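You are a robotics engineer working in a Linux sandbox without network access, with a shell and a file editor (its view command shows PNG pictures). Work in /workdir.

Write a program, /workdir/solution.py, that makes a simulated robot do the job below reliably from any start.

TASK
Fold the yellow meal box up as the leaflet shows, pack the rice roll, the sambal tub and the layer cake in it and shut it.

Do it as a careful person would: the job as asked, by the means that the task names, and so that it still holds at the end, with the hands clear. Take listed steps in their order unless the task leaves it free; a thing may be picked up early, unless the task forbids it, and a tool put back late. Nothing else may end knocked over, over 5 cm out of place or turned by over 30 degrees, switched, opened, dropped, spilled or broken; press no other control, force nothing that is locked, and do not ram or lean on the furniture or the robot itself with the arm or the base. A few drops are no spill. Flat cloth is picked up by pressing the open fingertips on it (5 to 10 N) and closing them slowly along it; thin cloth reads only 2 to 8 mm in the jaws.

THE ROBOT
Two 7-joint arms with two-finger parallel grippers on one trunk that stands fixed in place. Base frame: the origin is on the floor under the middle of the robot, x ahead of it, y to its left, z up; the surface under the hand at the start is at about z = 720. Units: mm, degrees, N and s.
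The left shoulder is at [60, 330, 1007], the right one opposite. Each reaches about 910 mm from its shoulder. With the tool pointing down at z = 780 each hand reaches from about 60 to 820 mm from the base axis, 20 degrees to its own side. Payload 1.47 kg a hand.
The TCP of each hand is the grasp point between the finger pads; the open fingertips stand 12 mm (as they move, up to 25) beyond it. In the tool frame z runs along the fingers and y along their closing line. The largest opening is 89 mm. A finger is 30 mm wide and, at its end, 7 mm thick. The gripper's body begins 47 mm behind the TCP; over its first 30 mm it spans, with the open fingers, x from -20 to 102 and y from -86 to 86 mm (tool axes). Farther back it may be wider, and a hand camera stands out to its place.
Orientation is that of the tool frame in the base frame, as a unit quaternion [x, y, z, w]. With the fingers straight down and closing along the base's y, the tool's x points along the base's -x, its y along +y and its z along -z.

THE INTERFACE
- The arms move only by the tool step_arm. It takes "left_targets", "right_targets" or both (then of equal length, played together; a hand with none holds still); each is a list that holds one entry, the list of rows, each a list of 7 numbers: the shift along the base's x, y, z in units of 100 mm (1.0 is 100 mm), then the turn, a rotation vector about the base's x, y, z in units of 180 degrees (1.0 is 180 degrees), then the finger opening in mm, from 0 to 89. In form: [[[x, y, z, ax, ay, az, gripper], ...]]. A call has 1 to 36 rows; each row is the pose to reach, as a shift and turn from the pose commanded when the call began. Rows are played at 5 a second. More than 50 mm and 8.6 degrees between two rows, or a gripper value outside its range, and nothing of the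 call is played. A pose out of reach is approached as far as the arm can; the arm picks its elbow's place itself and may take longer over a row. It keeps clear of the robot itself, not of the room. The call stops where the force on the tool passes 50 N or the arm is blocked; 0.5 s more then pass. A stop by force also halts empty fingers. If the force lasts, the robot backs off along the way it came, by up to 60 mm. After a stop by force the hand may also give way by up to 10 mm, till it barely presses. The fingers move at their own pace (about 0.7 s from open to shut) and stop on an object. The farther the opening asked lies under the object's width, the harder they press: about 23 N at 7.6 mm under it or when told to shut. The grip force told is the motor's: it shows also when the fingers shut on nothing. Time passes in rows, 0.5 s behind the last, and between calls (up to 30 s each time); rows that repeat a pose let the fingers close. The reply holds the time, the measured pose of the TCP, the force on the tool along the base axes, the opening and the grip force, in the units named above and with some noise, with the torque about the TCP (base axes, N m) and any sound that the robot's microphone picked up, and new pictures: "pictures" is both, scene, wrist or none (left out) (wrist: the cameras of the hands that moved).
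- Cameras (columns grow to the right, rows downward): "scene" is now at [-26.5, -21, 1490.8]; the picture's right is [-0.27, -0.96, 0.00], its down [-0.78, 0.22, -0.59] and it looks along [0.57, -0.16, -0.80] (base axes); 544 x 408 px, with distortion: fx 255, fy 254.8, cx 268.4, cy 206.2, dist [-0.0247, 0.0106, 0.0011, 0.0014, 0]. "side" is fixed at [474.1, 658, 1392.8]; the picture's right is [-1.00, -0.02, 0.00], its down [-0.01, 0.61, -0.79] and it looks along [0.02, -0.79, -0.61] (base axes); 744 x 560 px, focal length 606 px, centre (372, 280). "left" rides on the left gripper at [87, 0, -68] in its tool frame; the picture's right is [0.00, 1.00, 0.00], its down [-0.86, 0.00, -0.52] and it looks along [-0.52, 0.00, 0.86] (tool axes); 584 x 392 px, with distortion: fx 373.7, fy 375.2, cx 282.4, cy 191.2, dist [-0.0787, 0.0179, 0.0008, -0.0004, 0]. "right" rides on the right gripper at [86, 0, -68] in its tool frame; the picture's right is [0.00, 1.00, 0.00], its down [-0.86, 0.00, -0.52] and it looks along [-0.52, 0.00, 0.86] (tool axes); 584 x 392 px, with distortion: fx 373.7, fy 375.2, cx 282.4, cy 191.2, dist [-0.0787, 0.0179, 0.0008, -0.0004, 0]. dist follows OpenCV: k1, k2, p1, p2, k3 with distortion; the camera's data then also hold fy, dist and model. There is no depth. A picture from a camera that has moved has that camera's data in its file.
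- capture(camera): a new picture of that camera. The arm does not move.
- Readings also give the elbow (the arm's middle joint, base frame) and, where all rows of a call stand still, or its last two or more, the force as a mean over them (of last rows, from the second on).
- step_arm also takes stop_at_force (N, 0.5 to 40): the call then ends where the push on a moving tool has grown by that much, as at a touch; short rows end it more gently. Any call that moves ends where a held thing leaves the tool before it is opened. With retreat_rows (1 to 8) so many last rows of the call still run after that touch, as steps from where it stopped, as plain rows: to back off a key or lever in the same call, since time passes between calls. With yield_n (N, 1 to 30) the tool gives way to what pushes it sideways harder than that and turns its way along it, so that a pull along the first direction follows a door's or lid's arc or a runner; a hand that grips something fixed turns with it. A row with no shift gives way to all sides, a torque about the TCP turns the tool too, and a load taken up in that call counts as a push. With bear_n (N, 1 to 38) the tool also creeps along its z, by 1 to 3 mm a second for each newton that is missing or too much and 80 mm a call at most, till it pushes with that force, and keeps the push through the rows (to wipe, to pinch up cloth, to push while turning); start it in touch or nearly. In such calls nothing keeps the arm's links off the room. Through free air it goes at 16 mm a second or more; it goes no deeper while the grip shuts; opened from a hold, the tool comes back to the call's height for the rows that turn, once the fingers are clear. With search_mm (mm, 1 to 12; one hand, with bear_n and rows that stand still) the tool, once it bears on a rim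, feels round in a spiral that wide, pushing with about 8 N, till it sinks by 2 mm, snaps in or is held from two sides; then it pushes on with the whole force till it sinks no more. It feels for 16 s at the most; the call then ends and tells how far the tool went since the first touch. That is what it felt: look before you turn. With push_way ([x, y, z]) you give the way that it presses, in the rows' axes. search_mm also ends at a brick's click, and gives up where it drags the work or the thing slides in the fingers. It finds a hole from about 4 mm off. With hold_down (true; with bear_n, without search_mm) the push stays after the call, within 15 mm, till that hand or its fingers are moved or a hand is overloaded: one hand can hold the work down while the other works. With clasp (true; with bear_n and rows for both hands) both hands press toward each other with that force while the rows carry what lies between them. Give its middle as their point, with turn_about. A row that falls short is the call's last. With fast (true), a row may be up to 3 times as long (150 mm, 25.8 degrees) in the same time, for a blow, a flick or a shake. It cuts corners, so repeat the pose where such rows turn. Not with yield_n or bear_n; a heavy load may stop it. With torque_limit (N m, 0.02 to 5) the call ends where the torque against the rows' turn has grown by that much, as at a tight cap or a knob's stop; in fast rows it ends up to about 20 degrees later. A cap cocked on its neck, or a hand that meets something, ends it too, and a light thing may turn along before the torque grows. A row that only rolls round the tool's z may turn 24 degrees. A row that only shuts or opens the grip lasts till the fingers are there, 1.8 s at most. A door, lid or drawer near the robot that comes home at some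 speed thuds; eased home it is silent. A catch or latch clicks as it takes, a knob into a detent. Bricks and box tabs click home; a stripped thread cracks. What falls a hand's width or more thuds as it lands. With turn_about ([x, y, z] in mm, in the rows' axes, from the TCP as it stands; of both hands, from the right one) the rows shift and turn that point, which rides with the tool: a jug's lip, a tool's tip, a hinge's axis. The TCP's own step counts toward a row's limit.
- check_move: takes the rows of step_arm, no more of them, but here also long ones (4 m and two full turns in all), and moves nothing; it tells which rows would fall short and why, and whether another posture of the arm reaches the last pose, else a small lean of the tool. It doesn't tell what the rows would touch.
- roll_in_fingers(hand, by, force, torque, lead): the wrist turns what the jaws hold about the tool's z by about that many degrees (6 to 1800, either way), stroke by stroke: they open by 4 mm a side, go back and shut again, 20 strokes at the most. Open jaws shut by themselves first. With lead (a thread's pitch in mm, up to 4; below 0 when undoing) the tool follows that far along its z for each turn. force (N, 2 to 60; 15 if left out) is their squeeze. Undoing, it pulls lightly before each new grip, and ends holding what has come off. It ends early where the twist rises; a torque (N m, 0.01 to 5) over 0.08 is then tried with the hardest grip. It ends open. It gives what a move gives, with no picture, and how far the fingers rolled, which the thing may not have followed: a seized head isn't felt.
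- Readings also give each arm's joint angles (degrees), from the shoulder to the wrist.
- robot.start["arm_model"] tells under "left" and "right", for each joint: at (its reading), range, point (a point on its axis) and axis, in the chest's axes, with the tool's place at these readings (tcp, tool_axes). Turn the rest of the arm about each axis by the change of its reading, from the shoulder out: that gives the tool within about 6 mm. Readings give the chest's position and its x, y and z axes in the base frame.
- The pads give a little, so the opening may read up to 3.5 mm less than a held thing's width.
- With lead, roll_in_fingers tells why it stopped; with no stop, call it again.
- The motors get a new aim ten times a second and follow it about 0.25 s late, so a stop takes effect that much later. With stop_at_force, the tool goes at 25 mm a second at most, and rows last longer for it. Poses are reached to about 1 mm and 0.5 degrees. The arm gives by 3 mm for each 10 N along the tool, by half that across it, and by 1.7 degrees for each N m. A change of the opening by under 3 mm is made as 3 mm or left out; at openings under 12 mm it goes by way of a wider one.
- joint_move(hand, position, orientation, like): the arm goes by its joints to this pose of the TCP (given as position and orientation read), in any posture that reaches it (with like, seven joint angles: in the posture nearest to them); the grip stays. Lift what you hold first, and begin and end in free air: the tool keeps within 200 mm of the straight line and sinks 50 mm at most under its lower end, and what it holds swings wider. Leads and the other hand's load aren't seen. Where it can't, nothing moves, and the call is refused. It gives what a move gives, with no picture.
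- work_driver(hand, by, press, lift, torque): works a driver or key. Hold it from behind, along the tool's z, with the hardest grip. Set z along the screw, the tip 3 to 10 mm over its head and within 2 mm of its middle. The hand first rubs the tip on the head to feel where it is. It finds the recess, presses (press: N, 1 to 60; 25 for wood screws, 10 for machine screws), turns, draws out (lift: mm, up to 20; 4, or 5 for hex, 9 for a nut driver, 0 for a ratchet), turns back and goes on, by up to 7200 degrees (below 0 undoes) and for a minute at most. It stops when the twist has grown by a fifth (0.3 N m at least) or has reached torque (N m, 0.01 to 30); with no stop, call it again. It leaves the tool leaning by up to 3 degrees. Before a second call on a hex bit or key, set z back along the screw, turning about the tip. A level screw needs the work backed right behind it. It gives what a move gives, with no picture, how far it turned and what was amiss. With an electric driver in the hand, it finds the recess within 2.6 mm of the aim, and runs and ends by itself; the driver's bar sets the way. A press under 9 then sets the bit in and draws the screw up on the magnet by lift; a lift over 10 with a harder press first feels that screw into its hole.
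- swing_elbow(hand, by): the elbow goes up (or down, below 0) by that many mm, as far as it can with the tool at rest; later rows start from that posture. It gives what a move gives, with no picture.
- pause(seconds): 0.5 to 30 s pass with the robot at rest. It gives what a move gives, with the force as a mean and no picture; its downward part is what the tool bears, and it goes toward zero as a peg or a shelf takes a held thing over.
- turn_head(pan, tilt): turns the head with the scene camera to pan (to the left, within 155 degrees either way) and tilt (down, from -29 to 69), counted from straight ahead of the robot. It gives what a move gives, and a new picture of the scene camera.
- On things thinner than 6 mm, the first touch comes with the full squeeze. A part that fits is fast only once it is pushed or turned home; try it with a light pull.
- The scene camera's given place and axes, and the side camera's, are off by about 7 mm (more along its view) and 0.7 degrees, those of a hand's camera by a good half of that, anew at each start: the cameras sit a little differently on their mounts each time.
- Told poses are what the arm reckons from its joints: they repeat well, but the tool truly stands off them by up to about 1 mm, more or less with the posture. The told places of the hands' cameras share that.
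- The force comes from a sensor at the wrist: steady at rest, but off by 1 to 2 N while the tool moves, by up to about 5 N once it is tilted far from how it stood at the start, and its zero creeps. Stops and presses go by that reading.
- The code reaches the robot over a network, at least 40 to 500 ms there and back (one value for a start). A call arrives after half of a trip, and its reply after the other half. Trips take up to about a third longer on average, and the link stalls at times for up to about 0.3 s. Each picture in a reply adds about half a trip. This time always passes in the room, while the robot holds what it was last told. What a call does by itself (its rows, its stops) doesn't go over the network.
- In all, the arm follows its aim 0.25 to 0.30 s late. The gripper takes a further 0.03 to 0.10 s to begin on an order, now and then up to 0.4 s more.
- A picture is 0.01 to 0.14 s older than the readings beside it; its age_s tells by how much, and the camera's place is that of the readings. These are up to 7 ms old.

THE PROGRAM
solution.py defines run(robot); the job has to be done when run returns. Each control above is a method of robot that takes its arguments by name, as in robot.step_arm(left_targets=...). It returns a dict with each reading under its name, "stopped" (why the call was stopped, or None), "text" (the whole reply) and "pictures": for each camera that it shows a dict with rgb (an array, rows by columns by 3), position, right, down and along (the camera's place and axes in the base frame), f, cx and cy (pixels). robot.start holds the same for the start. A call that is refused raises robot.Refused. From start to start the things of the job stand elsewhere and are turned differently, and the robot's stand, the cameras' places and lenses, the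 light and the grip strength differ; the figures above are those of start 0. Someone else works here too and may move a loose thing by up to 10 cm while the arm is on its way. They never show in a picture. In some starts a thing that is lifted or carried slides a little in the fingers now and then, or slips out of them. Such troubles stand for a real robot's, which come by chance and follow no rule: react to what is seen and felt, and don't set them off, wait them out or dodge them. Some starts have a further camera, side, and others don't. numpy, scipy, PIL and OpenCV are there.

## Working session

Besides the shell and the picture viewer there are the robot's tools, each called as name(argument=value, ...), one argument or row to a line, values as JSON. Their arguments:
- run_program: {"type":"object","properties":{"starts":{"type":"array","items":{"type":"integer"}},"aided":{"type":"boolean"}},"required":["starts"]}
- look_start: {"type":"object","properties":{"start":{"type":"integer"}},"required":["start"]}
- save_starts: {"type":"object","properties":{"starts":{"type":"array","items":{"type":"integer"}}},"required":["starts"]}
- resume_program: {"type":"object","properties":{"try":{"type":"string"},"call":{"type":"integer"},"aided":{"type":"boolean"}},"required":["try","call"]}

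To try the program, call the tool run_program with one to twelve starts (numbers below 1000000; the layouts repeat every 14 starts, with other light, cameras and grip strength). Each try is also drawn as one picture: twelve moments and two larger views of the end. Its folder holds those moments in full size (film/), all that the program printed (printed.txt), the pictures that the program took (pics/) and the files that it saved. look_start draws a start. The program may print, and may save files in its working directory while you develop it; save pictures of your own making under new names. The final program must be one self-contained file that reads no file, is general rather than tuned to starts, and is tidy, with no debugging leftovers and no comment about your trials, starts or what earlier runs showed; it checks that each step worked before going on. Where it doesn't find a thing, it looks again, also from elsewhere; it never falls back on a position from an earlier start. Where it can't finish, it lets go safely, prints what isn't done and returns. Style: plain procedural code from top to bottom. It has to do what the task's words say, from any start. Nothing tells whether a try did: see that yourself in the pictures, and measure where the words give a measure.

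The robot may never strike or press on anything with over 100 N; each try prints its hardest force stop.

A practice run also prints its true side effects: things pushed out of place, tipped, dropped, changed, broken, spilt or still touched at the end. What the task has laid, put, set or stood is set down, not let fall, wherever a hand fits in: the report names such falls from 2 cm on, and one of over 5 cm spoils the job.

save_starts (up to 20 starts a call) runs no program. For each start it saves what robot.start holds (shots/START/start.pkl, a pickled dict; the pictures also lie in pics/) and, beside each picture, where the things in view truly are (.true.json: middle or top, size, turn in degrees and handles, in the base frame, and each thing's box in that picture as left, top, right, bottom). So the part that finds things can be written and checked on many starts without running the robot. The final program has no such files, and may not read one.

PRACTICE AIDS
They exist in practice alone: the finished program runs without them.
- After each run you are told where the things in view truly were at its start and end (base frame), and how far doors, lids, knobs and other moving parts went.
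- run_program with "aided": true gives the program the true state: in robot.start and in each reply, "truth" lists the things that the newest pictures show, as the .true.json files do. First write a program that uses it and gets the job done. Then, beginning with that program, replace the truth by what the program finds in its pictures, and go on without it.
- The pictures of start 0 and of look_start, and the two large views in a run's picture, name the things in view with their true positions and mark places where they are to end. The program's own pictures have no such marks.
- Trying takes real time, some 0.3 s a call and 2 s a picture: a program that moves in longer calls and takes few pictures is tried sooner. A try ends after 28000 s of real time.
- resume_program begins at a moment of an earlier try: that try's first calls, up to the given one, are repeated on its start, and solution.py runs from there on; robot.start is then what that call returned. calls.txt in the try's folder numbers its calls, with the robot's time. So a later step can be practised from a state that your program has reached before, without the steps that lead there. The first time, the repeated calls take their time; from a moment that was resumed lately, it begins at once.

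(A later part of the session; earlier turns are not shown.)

```bash
cd /workdir; cat src/c_steps.py
```

```text
# ---------------------------------------------------------------- folding

WORK_YAW = -14


def work_place():
    """Where both hands reach all round the box: first round its base, then, farther right, round its lid."""
    return vec(503, min(45, STATE['first y'] + 235) - 105 * STATE['locked'], BOX['origin'][2])


def astray(slack=1.0):
    return np.linalg.norm(work_place() - BOX['origin']) > 10 * slack or abs(WORK_YAW - BOX['yaw']) > 2.5 * slack


def drag_spots():
    """Two places on the blank's middle line, as far apart as they can be while they stay well on the table."""
    def safe(along):
        places = (origin[:2] + along * vec(-sin(yaw), cos(yaw))
                  for origin, yaw in ((BOX['origin'], BOX['yaw']), (work_place(), WORK_YAW)))
        return all(410 < x < 690 and y < STATE['first y'] + 380 for x, y in places)

    return {'left': next(filter(safe, (300, 250, 215, 185, 150)), 105),
            'right': next(filter(safe, (-170, -105, -50)), -20)}


def slide_blank():
    """Slide the blank to its work place with two fingertips, which also tell the table's height."""
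    def tips(height):
        return {hand: tip_pose((0, spots[hand], height), down(yaw - BOX['yaw']))
                for hand, yaw in zip(HANDS, (255, 75))}

    def pressed():
        return {hand: pushing(hand, pose, (0, 0, -10)) for hand, pose in tips(CARD).items()}

    for _ in range(10):
        spots = drag_spots()
        take_places(**tips(HOVER + 40))
        if look('right', 'left') > 25:
            continue
        if STATE['touched'] and not astray():
            return
        if not STATE['touched']:
            go('right', tips(25)['right'])
            if not go('right', tips(-20)['right'], mm=5, stop_at_force=4):
                raise Trouble('the fingers feel no table under the blank')
            BOX['origin'][2] += tip_height('right') - CARD
        origin, yaw = BOX['origin'].copy(), BOX['yaw']
        shift, spin = work_place() - origin, (WORK_YAW - yaw + 180) % 360 - 180
        go_both(*([pose] for pose in tips(12).values()))
        go_both(*([pose] * 2 for pose in pressed().values()), mm=5)
        origin[2] += np.mean([tip_height(hand) for hand in HANDS]) - CARD
        STATE['touched'] = True
        paths = {hand: [] for hand in HANDS}
        # The fingertips creep a little on the card, so they go a little farther than it has to.
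        for share in np.linspace(0, 1.1, int(max(np.linalg.norm(shift) / 15, abs(spin) / 4)) + 3):
            BOX.update(origin=origin + shift * share, yaw=yaw + spin * share)
            for hand, pose in pressed().items():
                paths[hand].append(pose)
        play(paths, stop_at_force=25)
        BOX.update(origin=origin + shift, yaw=yaw + spin)
        go_both(*([raised(AIM[hand], 25)] for hand in HANDS))
    raise Trouble('the blank does not come to its place')


def draw_box():
    """Draw the box to its work place by its locked front wall."""
    def wall(opening):
        return tip_pose((0, -73, 38), down(180), opening)

    for _ in range(6):
        take_places(hover(0, 200, 270, 89, 210), hover(70, -55, 180))
        if look('right', 'left') > 25:
            continue
        if not astray():
            return
        go('right', *[raised(wall(36), 70)] * 4)
        if go('right', wall(36), mm=20, stop_at_force=5):
            raise Trouble('the fingers do not get round the front wall')
        go('right', wall(6))
        BOX.update(origin=work_place(), yaw=WORK_YAW)
        go('right', wall(6), wall(6), mm=15)
        go('right', wall(36))
    raise Trouble('the box does not come along')


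def keep_in_place():
    if astray(2.2):
        (draw_box if STATE['locked'] else slide_blank)()


def lay_out_blank():
    find_box()
    STATE.setdefault('first y', BOX['origin'][1])
    slide_blank()


def calibrate_cameras():
    """See the flat blank from several sides with each hand's camera, to learn how the cameras sit."""
    views = []
    keep_in_place()
    for left, right in (((0, 290, 270, 89, 170), (0, -150, 90, 89, 170)),
                        ((110, 230, 180, 89, 130), (-130, -90, 360, 89, 120)),
                        ((-130, 200, 0, 89, 190), (120, -70, 180, 89, 190))):
        take_places(hover(*left), hover(*right))
        views += [take(hand) for hand in HANDS]
    guess = locate(views, {})
    believe(guess)
    MOUNT.update({key: guess[key] for key in MOUNT})
    STATE['calibrated'] = True


def hold_box(hand, look_pose, point, yaw, force, lean=0, panels=()):
    """Hold the box down with the other hand, and see from the working hand how it and some panels stand."""
    other = HANDS[hand == 'left']
    for _ in range(5):
        keep_in_place()
        take_places(**{hand: hover(*look_pose), other: hover(point[0], point[1] - 320 * sin(lean), yaw, 0)})
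        if look(hand, moved={name: BOX['angles'][name] for name in panels}) > 25 or astray(2.2):
            continue
        press(other, (*point, CARD), yaw, force, lean)
        if look(hand) < 8:
            return
    raise Trouble('the box does not lie still')


def edge_pose(name, along, height, lean=0):
    """The narrow side of the fingers faces a panel's free edge, at a place measured from its hinge."""
    hinge, outward = PANELS[name]['hinge'], PANELS[name]['outward']
    rotation = turn(np.cross(UP, outward), lean) @ down(heading(-outward))
    return tip_pose((*(hinge + outward * along)[:2], height), rotation, x=NARROW)


def crack(hand, name, length, squeeze, angle, lift, seconds=0):
    """Press against the edge of a flat panel and carry it up by friction, so that it stays ajar."""
    outward, holder = PANELS[name]['outward'], STATE['holder'][0]

    def edge(along, height, force):
        return pushing(hand, edge_pose(name, along, height), force, NARROW)

    def raised_edge(by):
        radial, normal = outward * cos(by) + UP * sin(by), UP * cos(by) - outward * sin(by)
        return edge(length * cos(by) + 1.5 * sin(by), floor + length * sin(by) + 1.5 * (1 - cos(by)),
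                    normal * lift * min(1, by / 12) - radial * squeeze)

    def push():
        return (reading(hand, 'ft_force') - free) @ box_axes() @ outward

    travel(**{hand: edge_pose(name, length + 8, 8)})
    free = reading(hand, 'ft_force')
    go(hand, *[edge(length + 6, 0, -UP * 3)] * 2, edge(length + 1, 0, -UP * 3), mm=4)
    floor = max(0, tip_height(hand))
    forces = (2, squeeze / 2, squeeze, squeeze)
    play({hand: [edge(length, floor, -outward * force - UP * 2) for force in forces],
          holder: [holding(outward * force * 0.45) for force in forces]})
    # The arm gives about 1 mm for 2 N, so the push tells where the edge truly is.
    length += np.clip((push() - squeeze) / 2, -3, 1)
    go(hand, *map(raised_edge, [*np.linspace(0, angle, 6), *[angle] * (seconds * 5)]))
    felt, top = push(), length * sin(angle)
    play({hand: [raised_edge(angle * 0.7), edge_pose(name, length - 3, top * 0.4),
                 edge_pose(name, length + 6, top * 0.3), edge_pose(name, length + 8, 3)],
          holder: [holding(outward * force * 0.45) for force in (squeeze, squeeze / 2, 0, 0)]})
    if felt < squeeze / 5:
        raise Trouble(f'the {name} slid off the fingers')


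def bend(hand, name, length, angle, radius, seconds):
    """Push a panel that stands ajar up and over to an angle, hold it there and let it spring back."""
    outward = PANELS[name]['outward']

    def arc(by):
        pose = edge_pose(name, radius * cos(by) + 1.5 * sin(by), 1.5 + radius * sin(by) - 1.5 * cos(by),
                         np.clip((by - 90) / 2, 0, 15))
        return pushing(hand, pose, (UP * cos(by) - outward * sin(by)) * np.interp(by, (135, 150), (4, 9)), NARROW)

    way = [edge_pose(name, length + 8, 2), edge_pose(name, length + 1, 2)]
    for by, force, drop in ((10, 4, 10), (16, 7, 11), (23, 8, 11), (30, 8, 11), (40, 7, 12), (50, 5, 15),
                            (62, 4, 19), (75, 4, 21)):
        pose = edge_pose(name, length * cos(by) + 1.5 * sin(by), max(2, 1.5 + length * sin(by) - drop))
        way.append(pushing(hand, pose, UP - outward * force, NARROW))
    go(hand, *way, mm=6)
    go(hand, *map(arc, np.linspace(min(90, angle - 10), angle, 9)), mm=8)
    pause(seconds)
    clear = 15 if angle > 120 else 45
    go(hand, *map(arc, np.arange(angle, 89, -15)), edge_pose(name, clear, radius),
       edge_pose(name, clear + 10, radius + 30), mm=15)


def fold_up(name, hand, look_pose, holder, angle, seconds, least):
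    """Crease a flat panel until it stands at the least angle by itself; holder is the other hand's spot, yaw and lean."""
    length, ears = PANELS[name]['length'], [ear for ear in PANELS if PANELS[ear]['parent'] == name]
    for _ in range(4):
        hold_box(hand, look_pose, holder[:2], holder[2], 28, holder[3], [name, *ears])
        if BOX['angles'][name] < 6:
            crack(hand, name, length, 16, 30, 4)
        else:
            travel(**{hand: edge_pose(name, length + 8, 8)})
        bend(hand, name, length, angle, length * 0.79, seconds)
        travel(**{hand: hover(*look_pose)})
        look(hand, moved={name: least + 3, **dict.fromkeys(ears, -30)})
        if BOX['angles'][name] >= least:
            return
        angle = min(angle + np.clip((least + 2 - BOX['angles'][name]) / 0.6, 3, 8), 165)
    raise Trouble(f'the {name} springs back')


def fold_ear(hand, name, yaw, squeeze):
    """Push an ear round with the fingers, then close the jaws over the ear and its side."""
    side, end = np.sign(PANELS[name]['hinge'][:2])

    def pad(inward, beyond, opening=68, height=22, rotation=down(yaw)):
        """The inner finger's pad, at a place measured from the ear's crease."""
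        return tip_pose((side * (91.5 - inward), end * (73.3 + beyond), height), rotation, opening,
                        y=-side * np.sign(rotation[0, 1]) * opening / 2)

    # A push high up would tip the side over, and the ear's tip would dig into the card below it.
    # So the shut fingers begin with their narrow side, leaning to meet the ear at its very foot.
    first = [pad(inward, beyond, 0, 7, down(180, -lean * end)) for inward, beyond, lean in
             ((-67, 38, 0), (-22, 40, 0), (-12, 46, 12), (4, 44, 12), (15, 37, 12), (24, 27, 12))]
    travel(**{hand: first[0]})
    if go(hand, *first, pad(34, 27, 0), pad(35, 26, 16), pad(37, 25, 34), pad(39, 24, 51), *[pad(42, 22)] * 2,
          pad(42, 0), pad(36, -14), pad(30, -20, 52), mm=8, stop_at_force=12):
        go(hand, (AIM[hand][0] + UP * 70, AIM[hand][1], min(reading(hand, 'grip_width'), 68)), mm=15)
        raise Trouble(f'the {name} jams')
    for opening, beyond in ((33, -20), (squeeze, -25)):
        go(hand, *[pad(opening - 2, beyond, opening)] * 2)
    pause(5)
    # On the way out the outer finger sets the side upright again.
    go(hand, *[pad(43 + squeeze / 2, -25, 89)] * 4, *[pad(90.5, -25, 89, 40)] * 3, pad(83, -25, 89, 42), mm=8)
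    go(hand, pad(83, -25, 89, 95), mm=20)


def fold_ears(end):
    hand, yaw, sign = ('right', 90, -1) if end == 'front' else ('left', 270, 1)
    look_pose, ears = (0, sign * 150, yaw), [f'right {end} ear', f'left {end} ear']
    hold = hand, look_pose, (0, -sign * 103), 360 - yaw, 15
    hold_box(*hold, panels=ears)
    for name in ears:
        for squeeze in (21, 17, 14):
            if BOX['angles'][name] < 88:
                fold_ear(hand, name, yaw, squeeze)
                travel(**{hand: hover(*look_pose)})
                if look(hand, moved={name: 91}) > 12:
                    hold_box(*hold)
        if BOX['angles'][name] < 84:
            raise Trouble(f'the {name} springs back')


def lock_front():
    """Raise the front wall, roll the inner wall over the ears and work its tabs into their slots."""
    hand = 'right'

    def pad(y, height, lean, opening, behind=0):
        """The leading finger's pad, or its back, at a place; the other finger follows on the outside."""
        return tip_pose((0, y, height), down(180, lean), opening, y=-opening / 2 - behind)

    def pinch(y, height, lean, opening):
        go(hand, *[(*pad(y, height, lean, opening)[:2], 0)] * 3, mm=6)

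    hold_box(hand, (0, -175, 90), (0, 70), 270, 20, lean=-6)
    if BOX['angles']['front wall'] < 6:
        crack(hand, 'front wall', 120, 10, 35, 2.3, seconds=2)
    travel(right=pad(-215, 10, 30, 0, FINGER))
    go(hand, pad(-195, 10, 30, 0, FINGER),
       *[pad(-76.5 - 103 * cos(by) - 1.5 * sin(by), 1.5 + 103 * sin(by), 30, 0, FINGER)
         for by in (8, 15, 22, 30, 40, 50, 60, 70, 80)], mm=12)
    go(hand, *[pad(-92, 104, 25, 54, FINGER)] * 2, pad(-78, 106, 25, 54, FINGER), mm=12)
    go(hand, *[pad(-74 + 46 * sin(by), 63 + 44 * cos(by), 25 - by / 9, 54, FINGER) for by in range(15, 91, 15)], mm=8)
    pause(4)
    for opening, height, lean in ((54, 62, 18), (53, 51, 18), (49, 40, 16), (40, 27, 12), (32, 20, 6), (26, 16, 0)):
        go(hand, *[pad(-78.5 + opening * cos(lean), height, lean, opening)] * 3, mm=6)
    for opening, height, lean in ((23, 16, 0), (20, 17, 3), (18, 18, 6), (15, 19, 8), (10, 17, 0)):
        pinch(opening - 78.5, height, lean, opening)
    # Rocking the pinch lifts the tabs off the base and then pushes the wall's foot over the slots.
    for _ in range(4):
        for opening, height, lean in ((11, 17, -2), (11, 17, -4), (12, 17, -6), (13, 17, -8), (11, 16, -2), (10, 14, 0)):
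            pinch(-68.5, height, lean, opening)
        if STATE['clicks'] >= 2:
            break
        for opening, height, lean in ((11, 18, 4), (12, 19, 8), (10, 17, 0)):
            pinch(opening - 78.5, height, lean, opening)
    go(hand, *[pad(-53, 20, 0, 40)] * 3, pad(-53, 100, 0, 40), mm=20)
    BOX['angles'].update(dict.fromkeys(('front wall', 'wall top', 'inner wall'), 90))
    if STATE['clicks'] < 2:
        raise Trouble('the tabs did not click into their slots')
    take_places(hover(0, 120, 270), hover(0, -120, 90))
    look('left', 'right')
    press(hand, (0, -73, 61), 90, 25)
    pause(5)
    STATE['locked'] = True


def under_lid(angle, radius, offset, lean):
    """The back of the left fingertips on a circle round the back wall's crease."""
    point = (0, 76.5 + radius * cos(angle) - offset * sin(angle), 1.5 + radius * sin(angle) + offset * cos(angle))
    return tip_pose(point, down(180, -lean), y=FINGER)


def raise_back_wall():
    """Lift the lid under its flap until the back wall stands, and let it sink back to stand open."""
    hold_box('left', (125, 235, 180, 89, 170), (0, -25), 90, 20, panels=['back wall'])
    travel(height=200, left=under_lid(0, 260, 11, 38))
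    go('left', under_lid(0, 211, 11, 38), mm=12)
    go('left', *[under_lid(by, 211, 11, 38) for by in range(3, 98, 4)], mm=15)
    pause(4)
    go('left', *[under_lid(by, 211, 11, 38) for by in range(85, 24, -10)], under_lid(12, 235, 0, 45),
       under_lid(12, 300, 0, 45), mm=20)
    travel(height=220, left=hover(125, 190, 180, 89, 200))
    pause(8)
    look('left', moved={'back wall': 25, 'lid': 0})
    if BOX['angles']['back wall'] < 17:
        raise Trouble('the back wall falls flat again')


# ---------------------------------------------------------------- packing and shutting

def look_into_box():
    """See the box and what lies in it from above."""
    travel(height=HOVER + 20, right=hover(0, -15, 90, 89, 190))
    view = take('right')
    believe(locate([view], {}))
    return foods_in(view)


def find_food(name):
    """Look for a food beside the box, then in it, then from other sides."""
    level = BOX['origin'][2] + 290
    for pose in ((vec(540, -250, level), down(270), 89), None, hover(110, -130, 180, 89, 220),
                 (vec(600, -330, level), down(220), 89), (vec(450, -330, level), down(320), 89)):
        if pose:
            travel(height=200, right=pose)
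        found = foods_in(take('right')) if pose else look_into_box()
        if name in found:
            return
    raise Trouble(f'the {name} is nowhere to be seen')


def room_for_fingers(name, yaw, opening):
    """The least gap between the fingers, set round a food, and the box's walls or the other foods."""
    things = [rim_places((np.zeros(3),), panel_frames(belief()))[0]]
    for other, (place, turned) in SEEN.items():
        if other != name:
            grid = [(x * FOODS[other]['length'], y * FOODS[other]['width'], 25)
                    for x in np.linspace(-0.5, 0.5, 9) for y in (-0.5, 0, 0.5)]
            things.append(place + grid @ turn(UP, turned).T)
    x, y, z = ((np.concatenate(things) - SEEN[name][0]) @ turn(UP, yaw)).T
    return np.maximum(abs(x) - 15, abs(y) - opening / 2 - FINGER - 0.33 * z)[z > 10].min()


def grasp_of(name):
    """The pose that takes a food across its width, with room for the fingers and the camera off the wall."""
    food, (place, turned) = FOODS[name], SEEN[name]
    yaws = np.arange(60, 330, 15) if food['length'] == food['width'] else turned % 180 + vec(0, 180)

    def merit(choice):
        yaw, opening = choice
        camera_off_wall = place[1] > -330 or 135 <= yaw <= 315
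        return min(room_for_fingers(name, yaw, opening), 10) + opening / 2 + 50 * camera_off_wall - abs(yaw - 100) / 100

    yaw, opening = max(((yaw, food['width'] + spare) for yaw in yaws for spare in (10, 16, 24) if yaw > 40), key=merit)
    if room_for_fingers(name, yaw, opening) < -4:
        raise Trouble(f'the fingers have no room round the {name}')
    return place + UP * (food['height'] + 1 + finger_reach(food['width'] - food['squeeze'])), down(yaw), opening


def come_over(name):
    """Come down to just over a food, seeing on the way that it is still there; gives the pose that takes it."""
    hidden = False
    for back in (0, 0, 45, -35, 20, 0):
        grasp, before = grasp_of(name), SEEN[name][0]
        travel(height=HOVER + 20, right=(grasp[0] + UP * 95 + grasp[1][:, 0] * back, *grasp[1:]))
        if name not in foods_in(take('right')) or np.linalg.norm(SEEN[name][0] - before) > 12:
            continue
        grasp, before = grasp_of(name), SEEN[name][0]
        travel(right=raised(grasp, 60))
        go('right', raised(grasp, 35))
        # From so low a wall of the box may hide it, which a second look from above tells.
        shows = name in foods_in(take('right'))
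        if np.linalg.norm(SEEN[name][0] - before) < 6 and (shows or hidden):
            return grasp
        hidden = not shows
    raise Trouble(f'the {name} does not show from near by')


def pick_up(name):
    """Close on a food gently and no farther than it needs, and lift it a little."""
    food, grasp = FOODS[name], come_over(name)
    if go('right', grasp, mm=10, stop_at_force=4) and AIM['right'][0][2] > grasp[0][2] + 12:
        raise Trouble(f'the fingers met something over the {name}')
    for spare in (5, 0.5, -food['squeeze']):
        grip('right', food['width'] + spare)
    first = reading('right', 'grip_force')
    pause(0.5)
    if max(first, reading('right', 'grip_force')) < 0.6:
        raise Slipped('the fingers missed it')
    STATE['carrying'] = name
    go('right', raised(AIM['right'], 20), mm=5)


def put_in(name):
    """Carry a food over the front wall and set it down on the base."""
    food, opening = FOODS[name], AIM['right'][2]
    x, y = food['place']
    height = food['height'] + 76 + finger_reach(opening)
    before_box = max(-190, ((AIM['right'][0] - BOX['origin']) @ box_axes())[1])
    travel(height=height, right=tip_pose((x, before_box, food['height'] + 76), down(90), opening))
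    look('left', moved={'back wall': BOX['angles']['back wall']})
    goal = tip_pose((x, y, CARD + food['height'] + 0.5), down(90), opening)
    travel(height=height, right=raised(goal, 15))
    go('right', goal, mm=4)
    STATE['carrying'] = None
    grip('right', food['width'] + 8)
    go('right', raised(AIM['right'], 80), mm=15)


def lies_packed(name):
    x, y, _ = (SEEN[name][0] - BOX['origin']) @ box_axes()
    askew = 0 if name == 'sambal tub' else abs((SEEN[name][1] - BOX['yaw']) % 180 - 90)
    return np.hypot(x - FOODS[name]['place'][0], y - FOODS[name]['place'][1]) < 10 and askew < 15


def pack(name):
    """Bring a food to its place in the box, picking it up again wherever it gets to."""
    lift_hands()
    travel(left=hover(0, 220, 270, 89, 230))
    find_food(name)
    for _ in range(5):
        try:
            pick_up(name)
            put_in(name)
        except Slipped as why:
            print(f'Taking the {name}: {why}')
            STATE['carrying'] = None
            grip('right', FOODS[name]['width'] + 10)
        else:
            if name in look_into_box() and lies_packed(name):
                return
        find_food(name)
    raise Trouble(f'the {name} does not stay in its place')


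def shut_lid():
    """Swing the lid over with the left hand, tuck its flap in with the right and press it home."""
    def on_lid(angle, along, opening):
        point = (0, 76.5 - along * sin(angle) + 1.5 * cos(angle), 59.6 + along * cos(angle) + 1.5 * sin(angle))
        return tip_pose(point, down(180, -38), opening, y=opening / 2 + FINGER)

    def astride(lean, forward=0, downward=0):
        """One finger behind the back wall, the other on the lid."""
        return pushing('left', tip_pose((0, 78, 50), down(180, -lean), 89, y=-44.5), (0, -forward, -downward))

    def ahead(y, height, lean=0, force=0):
        return pushing('right', tip_pose((0, y, height), down(90, lean), x=NARROW), (0, force, 0), NARROW)

    for _ in range(3):
        keep_in_place()
        take_places(hover(0, 280, 180, 0, 230), hover(0, -60, 90, 89, 170))
        if look('right') < 25 and not astray(2.2):
            break
    travel(height=220, left=under_lid(12, 300, 0, 55), right=ahead(-88, 30, 30))
    go_both([under_lid(14, 230, 0, 55), under_lid(16, 180, 0, 55)], [ahead(-78.5, 30, 30)], mm=20)
    go('left', *[under_lid(by, 180, 0, np.interp(by, (40, 80), (55, 38))) for by in range(20, 101, 5)], mm=15)
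    for angle, along, opening in ((20, 110, 30), (30, 100, 60), (40, 92, 89), (48, 88, 89), (56, 85, 89)):
        go('left', on_lid(angle, along, opening), mm=8)
    go('left', astride(31), mm=5)
    # Unless it is pressed home, the lid will from now on spring back to stand upright.
    BOX['angles'].update({'back wall': 49, 'lid': 41, 'lid flap': 87})
    go('right', ahead(-115, 40, 15), ahead(-118, 95), ahead(-100, 95))
    # The fingers sink along with the flap's edge, which would jam if it had to slide on them.
    for angle, force in ((115, 2), (123, 4), (133, 4), (143, 4), (153, 3), (163, 3), (169, 3)):
        edge_y, edge_z = -50.9 - 51 * sin(angle), 124.5 + 51 * cos(angle)
        go_both([astride(31, force)], [ahead(edge_y, max(66, edge_z - 12), force=force)], mm=3)
    for lean, y in ((28, -62), (25, -63), (22, -65)):
        go_both([astride(lean, 3, 3)], [ahead(y, 66, force=3)], mm=2)
    go_both([astride(21, 2, 3)], [ahead(-90, 68), ahead(-115, 80, 10), ahead(-100, 30, 30), ahead(-78.5, 30, 30)])
    go('left', *[astride(lean, 2, 4) for lean in np.linspace(20, 6, 10)])
    pause(6)
    go_both([raised(astride(6), 25)], [ahead(-95, 35, 30)], mm=5)
    take_places(hover(0, 260, 270, 89, 230), hover(0, -50, 90, 89, 190))
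    pause(3)
    view = take('right')
    if len(foods_in(view)) > 1:
        raise Trouble('the lid springs open')
    BOX['angles']['back wall'] = 88
    believe(locate([view], {'lid': 92}))
    if BOX['angles']['lid'] < 86:
        raise Trouble('the lid stands ajar')


STEPS = (
    ('lay out the blank', lay_out_blank),
    ('calibrate the cameras', calibrate_cameras),
    ('fold up the left side', fold_up, 'left side', 'left', (-140, 0, 0), (55, 0, 180, 0), 154, 7, 88),
    ('fold up the right side', fold_up, 'right side', 'right', (140, 0, 180), (-50, 0, 0, 0), 154, 7, 88),
    ('fold in the front ears', fold_ears, 'front'),
    ('fold in the back ears', fold_ears, 'back'),
    ('fold and lock the front wall', lock_front),
    ('draw the box over', draw_box),
    ('crease the left wing', fold_up, 'left lid wing', 'left', (-120, 224, 0), (35, 222, 180, 30), 158, 5, 90),
    ('crease the right wing', fold_up, 'right lid wing', 'left', (120, 224, 180), (-30, 222, 360, 30), 158, 5, 90),
    ('crease the flap', fold_up, 'lid flap', 'left', (120, 265, 180), (0, 215, 360, 30), 92, 3, 42),
    ('raise the back wall', raise_back_wall),
    ('pack the rice roll', pack, 'rice roll'),
    ('pack the sambal tub', pack, 'sambal tub'),
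    ('pack the layer cake', pack, 'layer cake'),
    ('shut the lid', shut_lid),
)


def let_go():
    """Set down what is carried, open the fingers on what they hold, and take both hands up."""
    try:
        if name := STATE['carrying']:
            STATE['carrying'] = None
            go('right', raised(AIM['right'], CARD + FOODS[name]['height'] - tip_height('right')), stop_at_force=2)
        if 2 < reading('right', 'grip_width') < 75:
            grip('right', reading('right', 'grip_width') + 10)
        lift_hands()
    except (Trouble, STATE['robot'].Refused) as why:
        print('The hands could not be taken clear:', why)


def attempt(what, step, *arguments):
    """Try a step up to three times, finding the box anew after a failure; tells whether it worked."""
    for again in range(3):
        try:
            if again:
                find_box()
            step(*arguments)
            return True
        except (Trouble, STATE['robot'].Refused) as why:
            print(f'Trying to {what}: {why}')
            let_go()
    return False


def begin(robot):
    STATE.update(robot=robot, reply=robot.start, clicks=0, holder=None, carrying=None,
                 touched=False, calibrated=False, locked=False)
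    BOX.update(origin=vec(520, 0, 720), yaw=0.0, angles=dict.fromkeys(PANELS, 0.0))
    for hand in HANDS:
        AIM[hand] = (*measured(hand), min(89.0, float(reading(hand, 'grip_width'))))
        keep_elbow_up(hand)


def run(robot):
    begin(robot)
    for number, step in enumerate(STEPS):
        if not attempt(*step):
            print('Not done:', ', '.join(what for what, *_ in STEPS[number:]))
            return
    print('The box is folded, packed and shut.')
```

```bash
cd /workdir; cat src/b3_food.py; cat dev/s1.py dev/x0.py dev/fo.py
```

```text
def solid(*layers):
    """The corners of a solid that is given as rectangles: half length, half width, height."""
    return vec(*((x * length, y * width, z) for length, width, z in layers for x in (-1, 1) for y in (-1, 1)))


# For each food: its size, how far the jaws close under its width, how high over its foot the fingertips take it,
# its place in the box, the shape of the part that has its colour, and how well a patch has to match that.
FOODS = {
    'rice roll': dict(length=90, width=39, squeeze=5, height=4, place=(-32, 0), match=0.78,
                      shape=solid((35, 12, 1), (35, 19.5, 8), (45, 10, 8), (45, 10, 21), (35, 19.5, 21), (35, 11, 29))),
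    'sambal tub': dict(length=47, width=47, squeeze=4, height=12, place=(33, 38), match=0.87,
                       shape=vec(*((19.7 * cos(angle), 19.7 * sin(angle), 28) for angle in range(0, 360, 15)))),
    'layer cake': dict(length=60, width=36, squeeze=4, height=6, place=(33, -24), match=0.72,
                       shape=solid((30, 18, 25), (30, 18, 28))),
}
SEEN = {}            # where each food was last seen: the middle of its foot, and its yaw


def food_patches(view):
    """For each food, the patches of pixels that have its colour: green leaf, red lid, pink icing.

    Glare pales the foods and the steel tray mirrors them, so each colour is sought at several strengths.
    """
    def opened(mask, size):
        return cv2.morphologyEx(np.uint8(mask), cv2.MORPH_OPEN, square(size))

    def patches(masks):
        return [pixels for mask in masks for pixels in blobs(mask, 200)[:5]]

    red, green, blue = view['rgb'].transpose(2, 0, 1)
    tone = (blue - green) / np.maximum(red - green, 1)
    reds = [(red > green * (1 + more) + 30 * more + 3) & (tone > -0.3) for more in (0.38, 0.16, 0.07)]
    greenish = (green > 1.02 * red) & (cv2.dilate(np.uint8(reds[0]), square(7)) == 0)
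    greens = [greenish & (2 * green - red - blue > more * (2 * green + 6)) for more in (0.24, 0.11)]
    return {'rice roll': patches(cv2.morphologyEx(opened(mask, 3), cv2.MORPH_CLOSE, square(19)) for mask in greens),
            'sambal tub': [pixels for pixels in patches(opened(mask, 3) for mask in reds)
                           if np.median(tone[pixels[:, 1], pixels[:, 0]]) < 0.05],
            'layer cake': patches(opened(mask & (tone > 0.04), 7) for mask in reds)}


def fit_food(view, pixels, shape):
    """Lay a shape over a patch of pixels; gives how well they match, its place and its yaw."""
    def merit(guess):
        points = shape @ turn(UP, guess['yaw']).T + (guess['x'], guess['y'], foot)
        outline = cv2.convexHull(np.float32(project(eye, points)))
        common = cv2.intersectConvexConvex(outline, patch)[0]
        return common / (cv2.contourArea(outline) + cv2.contourArea(patch) - common)

    eye, foot = eye_of(view, MOUNT), BOX['origin'][2] + CARD
    patch = cv2.convexHull(np.float32(np.concatenate([pixels - 0.4, pixels + 0.4])))
    x, y, _ = on_level(view, patch[:, 0], CARD + shape[:, 2].mean()).mean(0)
    rough = max(({'x': x, 'y': y, 'yaw': yaw} for yaw in range(0, 180, 15)), key=merit)
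    best = climb(merit, rough, {'x': 4, 'y': 4, 'yaw': 6}, 5)
    return merit(best), vec(best['x'], best['y'], foot), best['yaw']


def foods_in(view):
    """The foods that a picture shows on the table or in the box; they are also kept in SEEN."""
    found = {}
    for name, patches in food_patches(view).items():
        fits = [fit_food(view, pixels, FOODS[name]['shape']) for pixels in patches]
        fits = [fit for fit in fits if fit[0] > FOODS[name]['match'] and 280 < fit[1][0] < 820 and abs(fit[1][1]) < 780]
        if fits:
            found[name] = max(fits, key=lambda fit: fit[0])[1:]
    SEEN.update(found)
    return found

def run(robot):
    upd(robot.start); CALLS[0]=0; begin(robot); STATE.update(touched=True,calibrated=True,locked=True)
    take('scene'); take('right'); b=TRUTH['box']; BOX.update(origin=vec(*b['centre'][:2],720),yaw=b['yaw'])
    STATE['first y']=b['centre'][1]+105-235
    BOX['angles'].update({n:90 for n in PANELS if n!='base'}); BOX['angles'].update({'back wall':26,'lid':0,'lid flap':54})
    for n in FOODS: print(n,TRUTH.get(n))
    first=12 if reading('right','grip_width')<38 else 13
    grip('right',55); steps(first,first+1)

def restore(robot,path):
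    upd(robot.start); CALLS[0]=0
    a,b,m,s,st=pickle.load(open('/workdir/runs/'+path,'rb')); AIM.update(a); BOX.update(b); MOUNT.update(m); SEEN.update(s); STATE.update(st,robot=robot,reply=robot.start); STATE.setdefault('locked',BOX['angles']['inner wall']>80)
def steps(a,b):
    for step in STEPS[a:b]:
        if not attempt(*step): print('FAILED',step[0]); return
# fo.py run idx,idx [cols] [scale] : pictures with food patches (green) and fitted hulls (magenta), true hulls (cyan)
exec(open('dev/vt.py').read())
ims=[]
for item in sys.argv[1].split(','):
    r,i=item.split(':'); v=pickle.load(open(f'runs/{r}/v{int(i):03d}.pkl','rb')); BOX.update(v['box']); MOUNT.update(v['mount']); view=vw(v); eye=eye_of(view,MOUNT)
    im=np.uint8(view['rgb'][...,::-1].clip(0,255)).copy()
    for n,ps in food_patches(view).items():
        for p in ps: cv2.polylines(im,[cv2.convexHull(np.int32(p))],True,(0,255,0),1)
    for n,f in foods_in(view).items():
        pts=FOODS[n]['shape']@turn(UP,f[1]).T+f[0]; cv2.polylines(im,[cv2.convexHull(np.int32(project(eye,pts)))],True,(255,0,255),1)
    for n in FOODS:
        if n in v['truth']:
            t=v['truth'][n]; pts=FOODS[n]['shape']@turn(UP,t['yaw']).T+vec(*t['centre'])-UP*14.5; cv2.polylines(im,[cv2.convexHull(np.int32(project(eye,pts)))],True,(255,255,0),1)
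    cv2.putText(im,item[4:],(3,14),0,.5,(0,255,255),1); sc=float(sys.argv[3]); ims.append(cv2.resize(im,None,fx=sc,fy=sc,interpolation=cv2.INTER_AREA))
montage(ims,int(sys.argv[2]))
```

```bash
cd /workdir; ls runs/078_start13; cat runs/078_start13/trace.txt | cut -c1-260 | head -80; cat runs/078_start13/printed.txt
```

```text
calls.txt
film
film.png
log.txt
pics
printed.txt
q.txt
solution.py
state24.pkl
state46.pkl
state68.pkl
trace.txt
v001.pkl
v002.pkl
v003.pkl
v004.pkl
v005.pkl
v006.pkl
v007.pkl
v008.pkl
v009.pkl
v010.pkl
v011.pkl
v012.pkl
v013.pkl
v014.pkl
v015.pkl
v016.pkl
v017.pkl
v018.pkl
v019.pkl
v020.pkl
v021.pkl
v022.pkl
v023.pkl
v024.pkl
v025.pkl
v026.pkl
v027.pkl
v028.pkl
1 661s keep_elbow_up<begin l[84,259,199]F[0,0,0]g0/19 r[25,-180,75]F[0,0,0]g42/0 Ls=91 Rs=91 Lfe=90 Rfe=90 Lbe=92 Rbe=92 F=90 T=90 I=89 B=25 Fl=55 box=[-4, -91, 1],-14.0,0 right hand out of reach, approached as far as the arm can: row 1 
4 663s grip l[1,361,199]F[0,0,0]g0/19 r[49,-80,77]F[0,0,0]g55/0 Ls=91 Rs=91 Lfe=90 Rfe=90 Lbe=92 Rbe=92 F=90 T=90 I=89 B=25 Fl=55 box=[0, 0, 1],0.0,0  
== pack the sambal tub
5 664s lift_hands<pack l[1,360,199]F[0,0,0]g0/19 r[49,-80,182]F[0,0,0]g55/0 Ls=91 Rs=91 Lfe=90 Rfe=90 Lbe=92 Rbe=92 F=90 T=90 I=89 B=25 Lid=-1 Rw=97 Fl=55 box=[0, 0, 1],0.0,0  
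6 667s travel<pack l[0,220,230]F[0,0,0]g89/0 r[49,-80,182]F[0,0,0]g55/0 Ls=91 Rs=91 Lfe=90 Rfe=90 Lbe=92 Rbe=92 F=90 T=90 I=89 B=25 Lid=-1 Lw=94 Rw=97 Fl=55 box=[0, 0, 1],0.0,0  
7 672s travel<find_food l[0,220,230]F[0,0,0]g89/0 r[61,-149,278]F[0,0,0]g89/0 Ls=91 Rs=91 Lfe=90 Rfe=90 Lbe=92 Rbe=92 F=90 T=90 I=89 B=25 Lid=-1 Lw=94 Rw=97 Fl=55 box=[0, 0, 1],0.0,0  
9 678s travel<come_over l[0,220,230]F[0,0,0]g89/0 r[58,-156,116]F[0,0,0]g71/0 Ls=91 Rs=91 Lfe=90 Rfe=90 Lbe=92 Rbe=92 F=90 T=90 I=89 B=25 Lid=-1 Lw=94 Rw=97 Fl=55 box=[0, 0, 1],0.0,0  
11 680s travel<come_over l[0,220,230]F[0,0,0]g89/0 r[58,-156,117]F[0,0,0]g71/0 Ls=91 Rs=91 Lfe=90 Rfe=90 Lbe=92 Rbe=92 F=90 T=90 I=89 B=25 Lid=-1 Lw=94 Rw=97 Fl=55 box=[0, 0, 1],0.0,0  
13 681s travel<come_over l[0,220,230]F[0,0,0]g89/0 r[80,-195,117]F[0,0,0]g71/0 Ls=91 Rs=91 Lfe=90 Rfe=90 Lbe=92 Rbe=92 F=90 T=90 I=89 B=25 Lid=-1 Lw=94 Rw=97 Fl=55 box=[0, 0, 1],0.0,0  
15 683s travel<come_over l[0,220,230]F[0,0,0]g89/0 r[41,-125,116]F[-1,0,0]g71/0 Ls=91 Rs=91 Lfe=90 Rfe=90 Lbe=92 Rbe=92 F=90 T=90 I=89 B=25 Lid=-1 Lw=94 Rw=97 Fl=55 box=[0, 0, 1],0.0,0  
17 685s travel<come_over l[0,220,230]F[0,0,0]g89/0 r[56,-157,81]F[0,0,0]g71/0 Ls=91 Rs=91 Lfe=90 Rfe=90 Lbe=92 Rbe=92 F=90 T=90 I=89 B=25 Lid=-1 Lw=94 Rw=97 Fl=55 box=[0, 0, 1],0.0,0  
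18 686s keep_elbow_up<travel l[0,220,230]F[0,0,0]g89/0 r[56,-157,81]F[0,0,0]g71/0 Ls=91 Rs=91 Lfe=90 Rfe=90 Lbe=92 Rbe=92 F=90 T=90 I=89 B=25 Lid=-1 Lw=94 Rw=97 Fl=55 box=[0, 0, 1],0.0,0 right hand out of reach, approached as far as the arm can: row 1 
19 687s come_over<pick_up l[0,220,230]F[0,0,0]g89/0 r[56,-156,56]F[0,0,0]g71/0 Ls=91 Rs=91 Lfe=90 Rfe=90 Lbe=92 Rbe=92 F=90 T=90 I=89 B=25 Lid=-1 Lw=94 Rw=97 Fl=55 box=[0, 0, 1],0.0,0  
21 689s travel<come_over l[0,220,230]F[0,0,0]g89/0 r[26,-236,117]F[0,1,1]g71/0 Ls=91 Rs=91 Lfe=90 Rfe=90 Lbe=92 Rbe=92 F=90 T=90 I=89 B=25 Lid=-1 Lw=94 Rw=97 Fl=55 box=[0, 0, 1],0.0,0  
23 691s travel<come_over l[0,220,230]F[0,0,0]g89/0 r[16,-218,116]F[0,0,0]g71/0 Ls=91 Rs=91 Lfe=90 Rfe=90 Lbe=92 Rbe=92 F=90 T=90 I=89 B=25 Lid=-1 Lw=94 Rw=97 Fl=55 box=[0, 0, 1],0.0,0  
25 692s grip<let_go l[0,220,230]F[0,0,0]g89/0 r[15,-218,120]F[0,0,0]g81/0 Ls=91 Rs=91 Lfe=90 Rfe=90 Lbe=92 Rbe=92 F=90 T=90 I=89 B=25 Lid=-1 Lw=94 Rw=97 Fl=55 box=[0, 0, 1],0.0,0  
26 693s lift_hands<let_go l[0,220,230]F[0,0,0]g89/0 r[15,-219,189]F[0,0,0]g81/0 Ls=91 Rs=91 Lfe=90 Rfe=90 Lbe=92 Rbe=92 F=90 T=90 I=89 B=25 Lid=-1 Lw=94 Rw=97 Fl=55 box=[0, 0, 1],0.0,0  
== pack the sambal tub
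28 695s lift_hands<pack l[-13,220,230]F[0,0,0]g89/0 r[-6,-219,189]F[0,0,0]g81/0 Ls=91 Rs=91 Lfe=90 Rfe=90 Lbe=92 Rbe=92 F=90 T=90 I=89 B=25 Lid=-1 Lw=94 Rw=97 Fl=55 box=[-17, 0, 1],-1.0,0  
29 696s travel<pack l[1,221,229]F[0,0,0]g89/0 r[-6,-219,189]F[0,0,0]g81/0 Ls=91 Rs=91 Lfe=90 Rfe=90 Lbe=92 Rbe=92 F=90 T=90 I=89 B=25 Lid=-1 Lw=94 Rw=97 Fl=55 box=[-17, 0, 1],-1.0,0  
30 701s travel<find_food l[1,221,230]F[0,0,0]g89/0 r[42,-149,278]F[0,0,0]g89/0 Ls=91 Rs=91 Lfe=90 Rfe=90 Lbe=92 Rbe=92 F=90 T=90 I=89 B=25 Lid=-1 Lw=94 Rw=97 Fl=55 box=[-17, 0, 1],-1.0,0  
32 707s travel<come_over l[0,220,230]F[0,0,0]g89/0 r[-14,-230,117]F[0,-1,0]g71/0 Ls=91 Rs=91 Lfe=90 Rfe=90 Lbe=92 Rbe=92 F=90 T=90 I=89 B=25 Lid=-1 Lw=94 Rw=97 Fl=55 box=[-17, 0, 1],-1.0,0  
34 709s travel<come_over l[1,220,230]F[0,0,0]g89/0 r[-15,-231,116]F[0,0,0]g71/0 Ls=91 Rs=91 Lfe=90 Rfe=90 Lbe=92 Rbe=92 F=90 T=90 I=89 B=25 Lid=-1 Lw=94 Rw=97 Fl=55 box=[-17, 0, 1],-1.0,0  
36 710s travel<come_over l[0,220,230]F[0,0,0]g89/0 r[7,-270,117]F[0,0,0]g71/0 Ls=91 Rs=91 Lfe=90 Rfe=90 Lbe=92 Rbe=92 F=90 T=90 I=89 B=25 Lid=-1 Lw=94 Rw=97 Fl=55 box=[-17, 0, 1],-1.0,0  
38 712s travel<come_over l[0,220,230]F[0,0,0]g89/0 r[-31,-199,117]F[0,0,0]g71/0 Ls=91 Rs=91 Lfe=90 Rfe=90 Lbe=92 Rbe=92 F=90 T=90 I=89 B=25 Lid=-1 Lw=94 Rw=97 Fl=55 box=[-17, 0, 1],-1.0,0  
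40 714s travel<come_over l[0,220,230]F[0,0,0]g89/0 r[-17,-233,81]F[0,0,0]g71/0 Ls=91 Rs=91 Lfe=90 Rfe=90 Lbe=92 Rbe=92 F=90 T=90 I=89 B=25 Lid=-1 Lw=94 Rw=97 Fl=55 box=[-17, 0, 1],-1.0,0  
41 715s come_over<pick_up l[0,220,230]F[0,0,0]g89/0 r[-17,-232,56]F[0,0,0]g71/0 Ls=91 Rs=91 Lfe=90 Rfe=90 Lbe=92 Rbe=92 F=90 T=90 I=89 B=25 Lid=-1 Lw=94 Rw=97 Fl=55 box=[-17, 0, 1],-1.0,0  
43 717s travel<come_over l[0,220,230]F[0,0,0]g89/0 r[-7,-250,117]F[0,0,0]g71/0 Ls=91 Rs=91 Lfe=90 Rfe=90 Lbe=92 Rbe=92 F=90 T=90 I=89 B=25 Lid=-1 Lw=94 Rw=97 Fl=55 box=[-17, 0, 1],-1.0,0  
45 718s travel<come_over l[0,220,230]F[0,0,0]g89/0 r[-17,-231,116]F[0,0,0]g71/0 Ls=91 Rs=91 Lfe=90 Rfe=90 Lbe=92 Rbe=92 F=90 T=90 I=89 B=25 Lid=-1 Lw=94 Rw=97 Fl=55 box=[-17, 0, 1],-1.0,0  
47 720s grip<let_go l[0,220,230]F[0,0,0]g89/0 r[-16,-231,119]F[0,0,0]g81/0 Ls=91 Rs=91 Lfe=90 Rfe=90 Lbe=92 Rbe=92 F=90 T=90 I=89 B=25 Lid=-1 Lw=94 Rw=97 Fl=55 box=[-17, 0, 1],-1.0,0  
48 721s lift_hands<let_go l[0,220,230]F[0,0,0]g89/0 r[-17,-232,189]F[0,0,0]g81/0 Ls=91 Rs=91 Lfe=90 Rfe=90 Lbe=92 Rbe=92 F=90 T=90 I=89 B=25 Lid=-1 Lw=94 Rw=97 Fl=55 box=[-17, 0, 1],-1.0,0  
== pack the sambal tub
50 722s lift_hands<pack l[-1,220,230]F[0,0,0]g89/0 r[-18,-232,189]F[0,0,0]g81/0 Ls=91 Rs=91 Lfe=90 Rfe=90 Lbe=92 Rbe=92 F=90 T=90 I=89 B=25 Lid=-1 Lw=94 Rw=97 Fl=55 box=[-18, 0, 1],-1.0,0  
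51 724s travel<pack l[0,220,230]F[0,0,0]g89/0 r[-18,-232,189]F[0,0,0]g81/0 Ls=91 Rs=91 Lfe=90 Rfe=90 Lbe=92 Rbe=92 F=90 T=90 I=89 B=25 Lid=-1 Lw=94 Rw=97 Fl=55 box=[-18, 0, 1],-1.0,0  
52 729s travel<find_food l[0,220,230]F[0,0,0]g89/0 r[40,-149,278]F[0,0,0]g89/0 Ls=91 Rs=91 Lfe=90 Rfe=90 Lbe=92 Rbe=92 F=90 T=90 I=89 B=25 Lid=-1 Lw=94 Rw=97 Fl=55 box=[-18, 0, 1],-1.0,0  
54 735s travel<come_over l[0,220,230]F[0,0,0]g89/0 r[-16,-230,116]F[0,0,0]g71/0 Ls=91 Rs=91 Lfe=90 Rfe=90 Lbe=92 Rbe=92 F=90 T=90 I=89 B=25 Lid=-1 Lw=94 Rw=97 Fl=55 box=[-18, 0, 1],-1.0,0  
56 736s travel<come_over l[0,220,229]F[0,0,0]g89/0 r[-16,-230,116]F[0,0,0]g71/0 Ls=91 Rs=91 Lfe=90 Rfe=90 Lbe=92 Rbe=92 F=90 T=90 I=89 B=25 Lid=-1 Lw=94 Rw=97 Fl=55 box=[-18, 0, 1],-1.0,0  
58 738s travel<come_over l[0,220,230]F[0,0,0]g89/0 r[6,-270,117]F[0,0,0]g71/0 Ls=91 Rs=91 Lfe=90 Rfe=90 Lbe=92 Rbe=92 F=90 T=90 I=89 B=25 Lid=-1 Lw=94 Rw=97 Fl=55 box=[-18, 0, 1],-1.0,0  
60 740s travel<come_over l[0,220,230]F[0,0,0]g89/0 r[-32,-199,116]F[0,0,0]g71/0 Ls=91 Rs=91 Lfe=90 Rfe=90 Lbe=92 Rbe=92 F=90 T=90 I=89 B=25 Lid=-1 Lw=94 Rw=97 Fl=55 box=[-18, 0, 1],-1.0,0  
62 742s travel<come_over l[0,220,230]F[0,0,0]g89/0 r[-18,-232,81]F[0,0,0]g71/0 Ls=91 Rs=91 Lfe=90 Rfe=90 Lbe=92 Rbe=92 F=90 T=90 I=89 B=25 Lid=-1 Lw=94 Rw=97 Fl=55 box=[-18, 0, 1],-1.0,0  
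63 743s come_over<pick_up l[0,220,230]F[0,0,0]g89/0 r[-18,-232,56]F[-1,0,0]g71/0 Ls=91 Rs=91 Lfe=90 Rfe=90 Lbe=92 Rbe=92 F=90 T=90 I=89 B=25 Lid=-1 Lw=94 Rw=97 Fl=55 box=[-18, 0, 1],-1.0,0  
65 745s travel<come_over l[0,220,230]F[0,0,0]g89/0 r[-9,-250,116]F[0,0,0]g71/0 Ls=91 Rs=91 Lfe=90 Rfe=90 Lbe=92 Rbe=92 F=90 T=90 I=89 B=25 Lid=-1 Lw=94 Rw=97 Fl=55 box=[-18, 0, 1],-1.0,0  
67 746s travel<come_over l[0,220,230]F[0,0,0]g89/0 r[-18,-232,116]F[0,0,0]g71/0 Ls=91 Rs=91 Lfe=90 Rfe=90 Lbe=92 Rbe=92 F=90 T=90 I=89 B=25 Lid=-1 Lw=94 Rw=97 Fl=55 box=[-18, 0, 1],-1.0,0  
69 748s grip<let_go l[0,220,230]F[0,0,0]g89/0 r[-18,-232,119]F[0,0,1]g81/0 Ls=91 Rs=91 Lfe=90 Rfe=90 Lbe=92 Rbe=92 F=90 T=90 I=89 B=25 Lid=-1 Lw=94 Rw=97 Fl=55 box=[-18, 0, 1],-1.0,0  
70 749s lift_hands<let_go l[0,220,230]F[0,0,0]g89/0 r[-19,-233,189]F[0,0,0]g81/0 Ls=91 Rs=91 Lfe=90 Rfe=90 Lbe=92 Rbe=92 F=90 T=90 I=89 B=25 Lid=-1 Lw=94 Rw=97 Fl=55 box=[-18, 0, 1],-1.0,0  
rice roll {'name': 'rice roll', 'centre': [485.0, -83.0, 737.0], 'size': [90.0, 39.0, 29.0], 'yaw': 76.0, 'tilt': 1, 'foot_top_z': [723.0, 752.0]}
sambal tub {'name': 'sambal tub', 'centre': [533.0, -256.0, 734.0], 'size': [47.0, 47.0, 28.0], 'yaw': 179.0, 'tilt': 0, 'foot_top_z': [720.0, 748.0]}
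layer cake {'name': 'layer cake', 'centre': [424.0, -610.0, 738.0], 'size': [60.0, 36.0, 28.0], 'yaw': -95.0, 'tilt': 0, 'foot_top_z': [724.0, 752.0]}
Trying to pack the sambal tub: the sambal tub does not show from near by
Trying to pack the sambal tub: the sambal tub does not show from near by
Trying to pack the sambal tub: the sambal tub does not show from near by
FAILED pack the sambal tub
```

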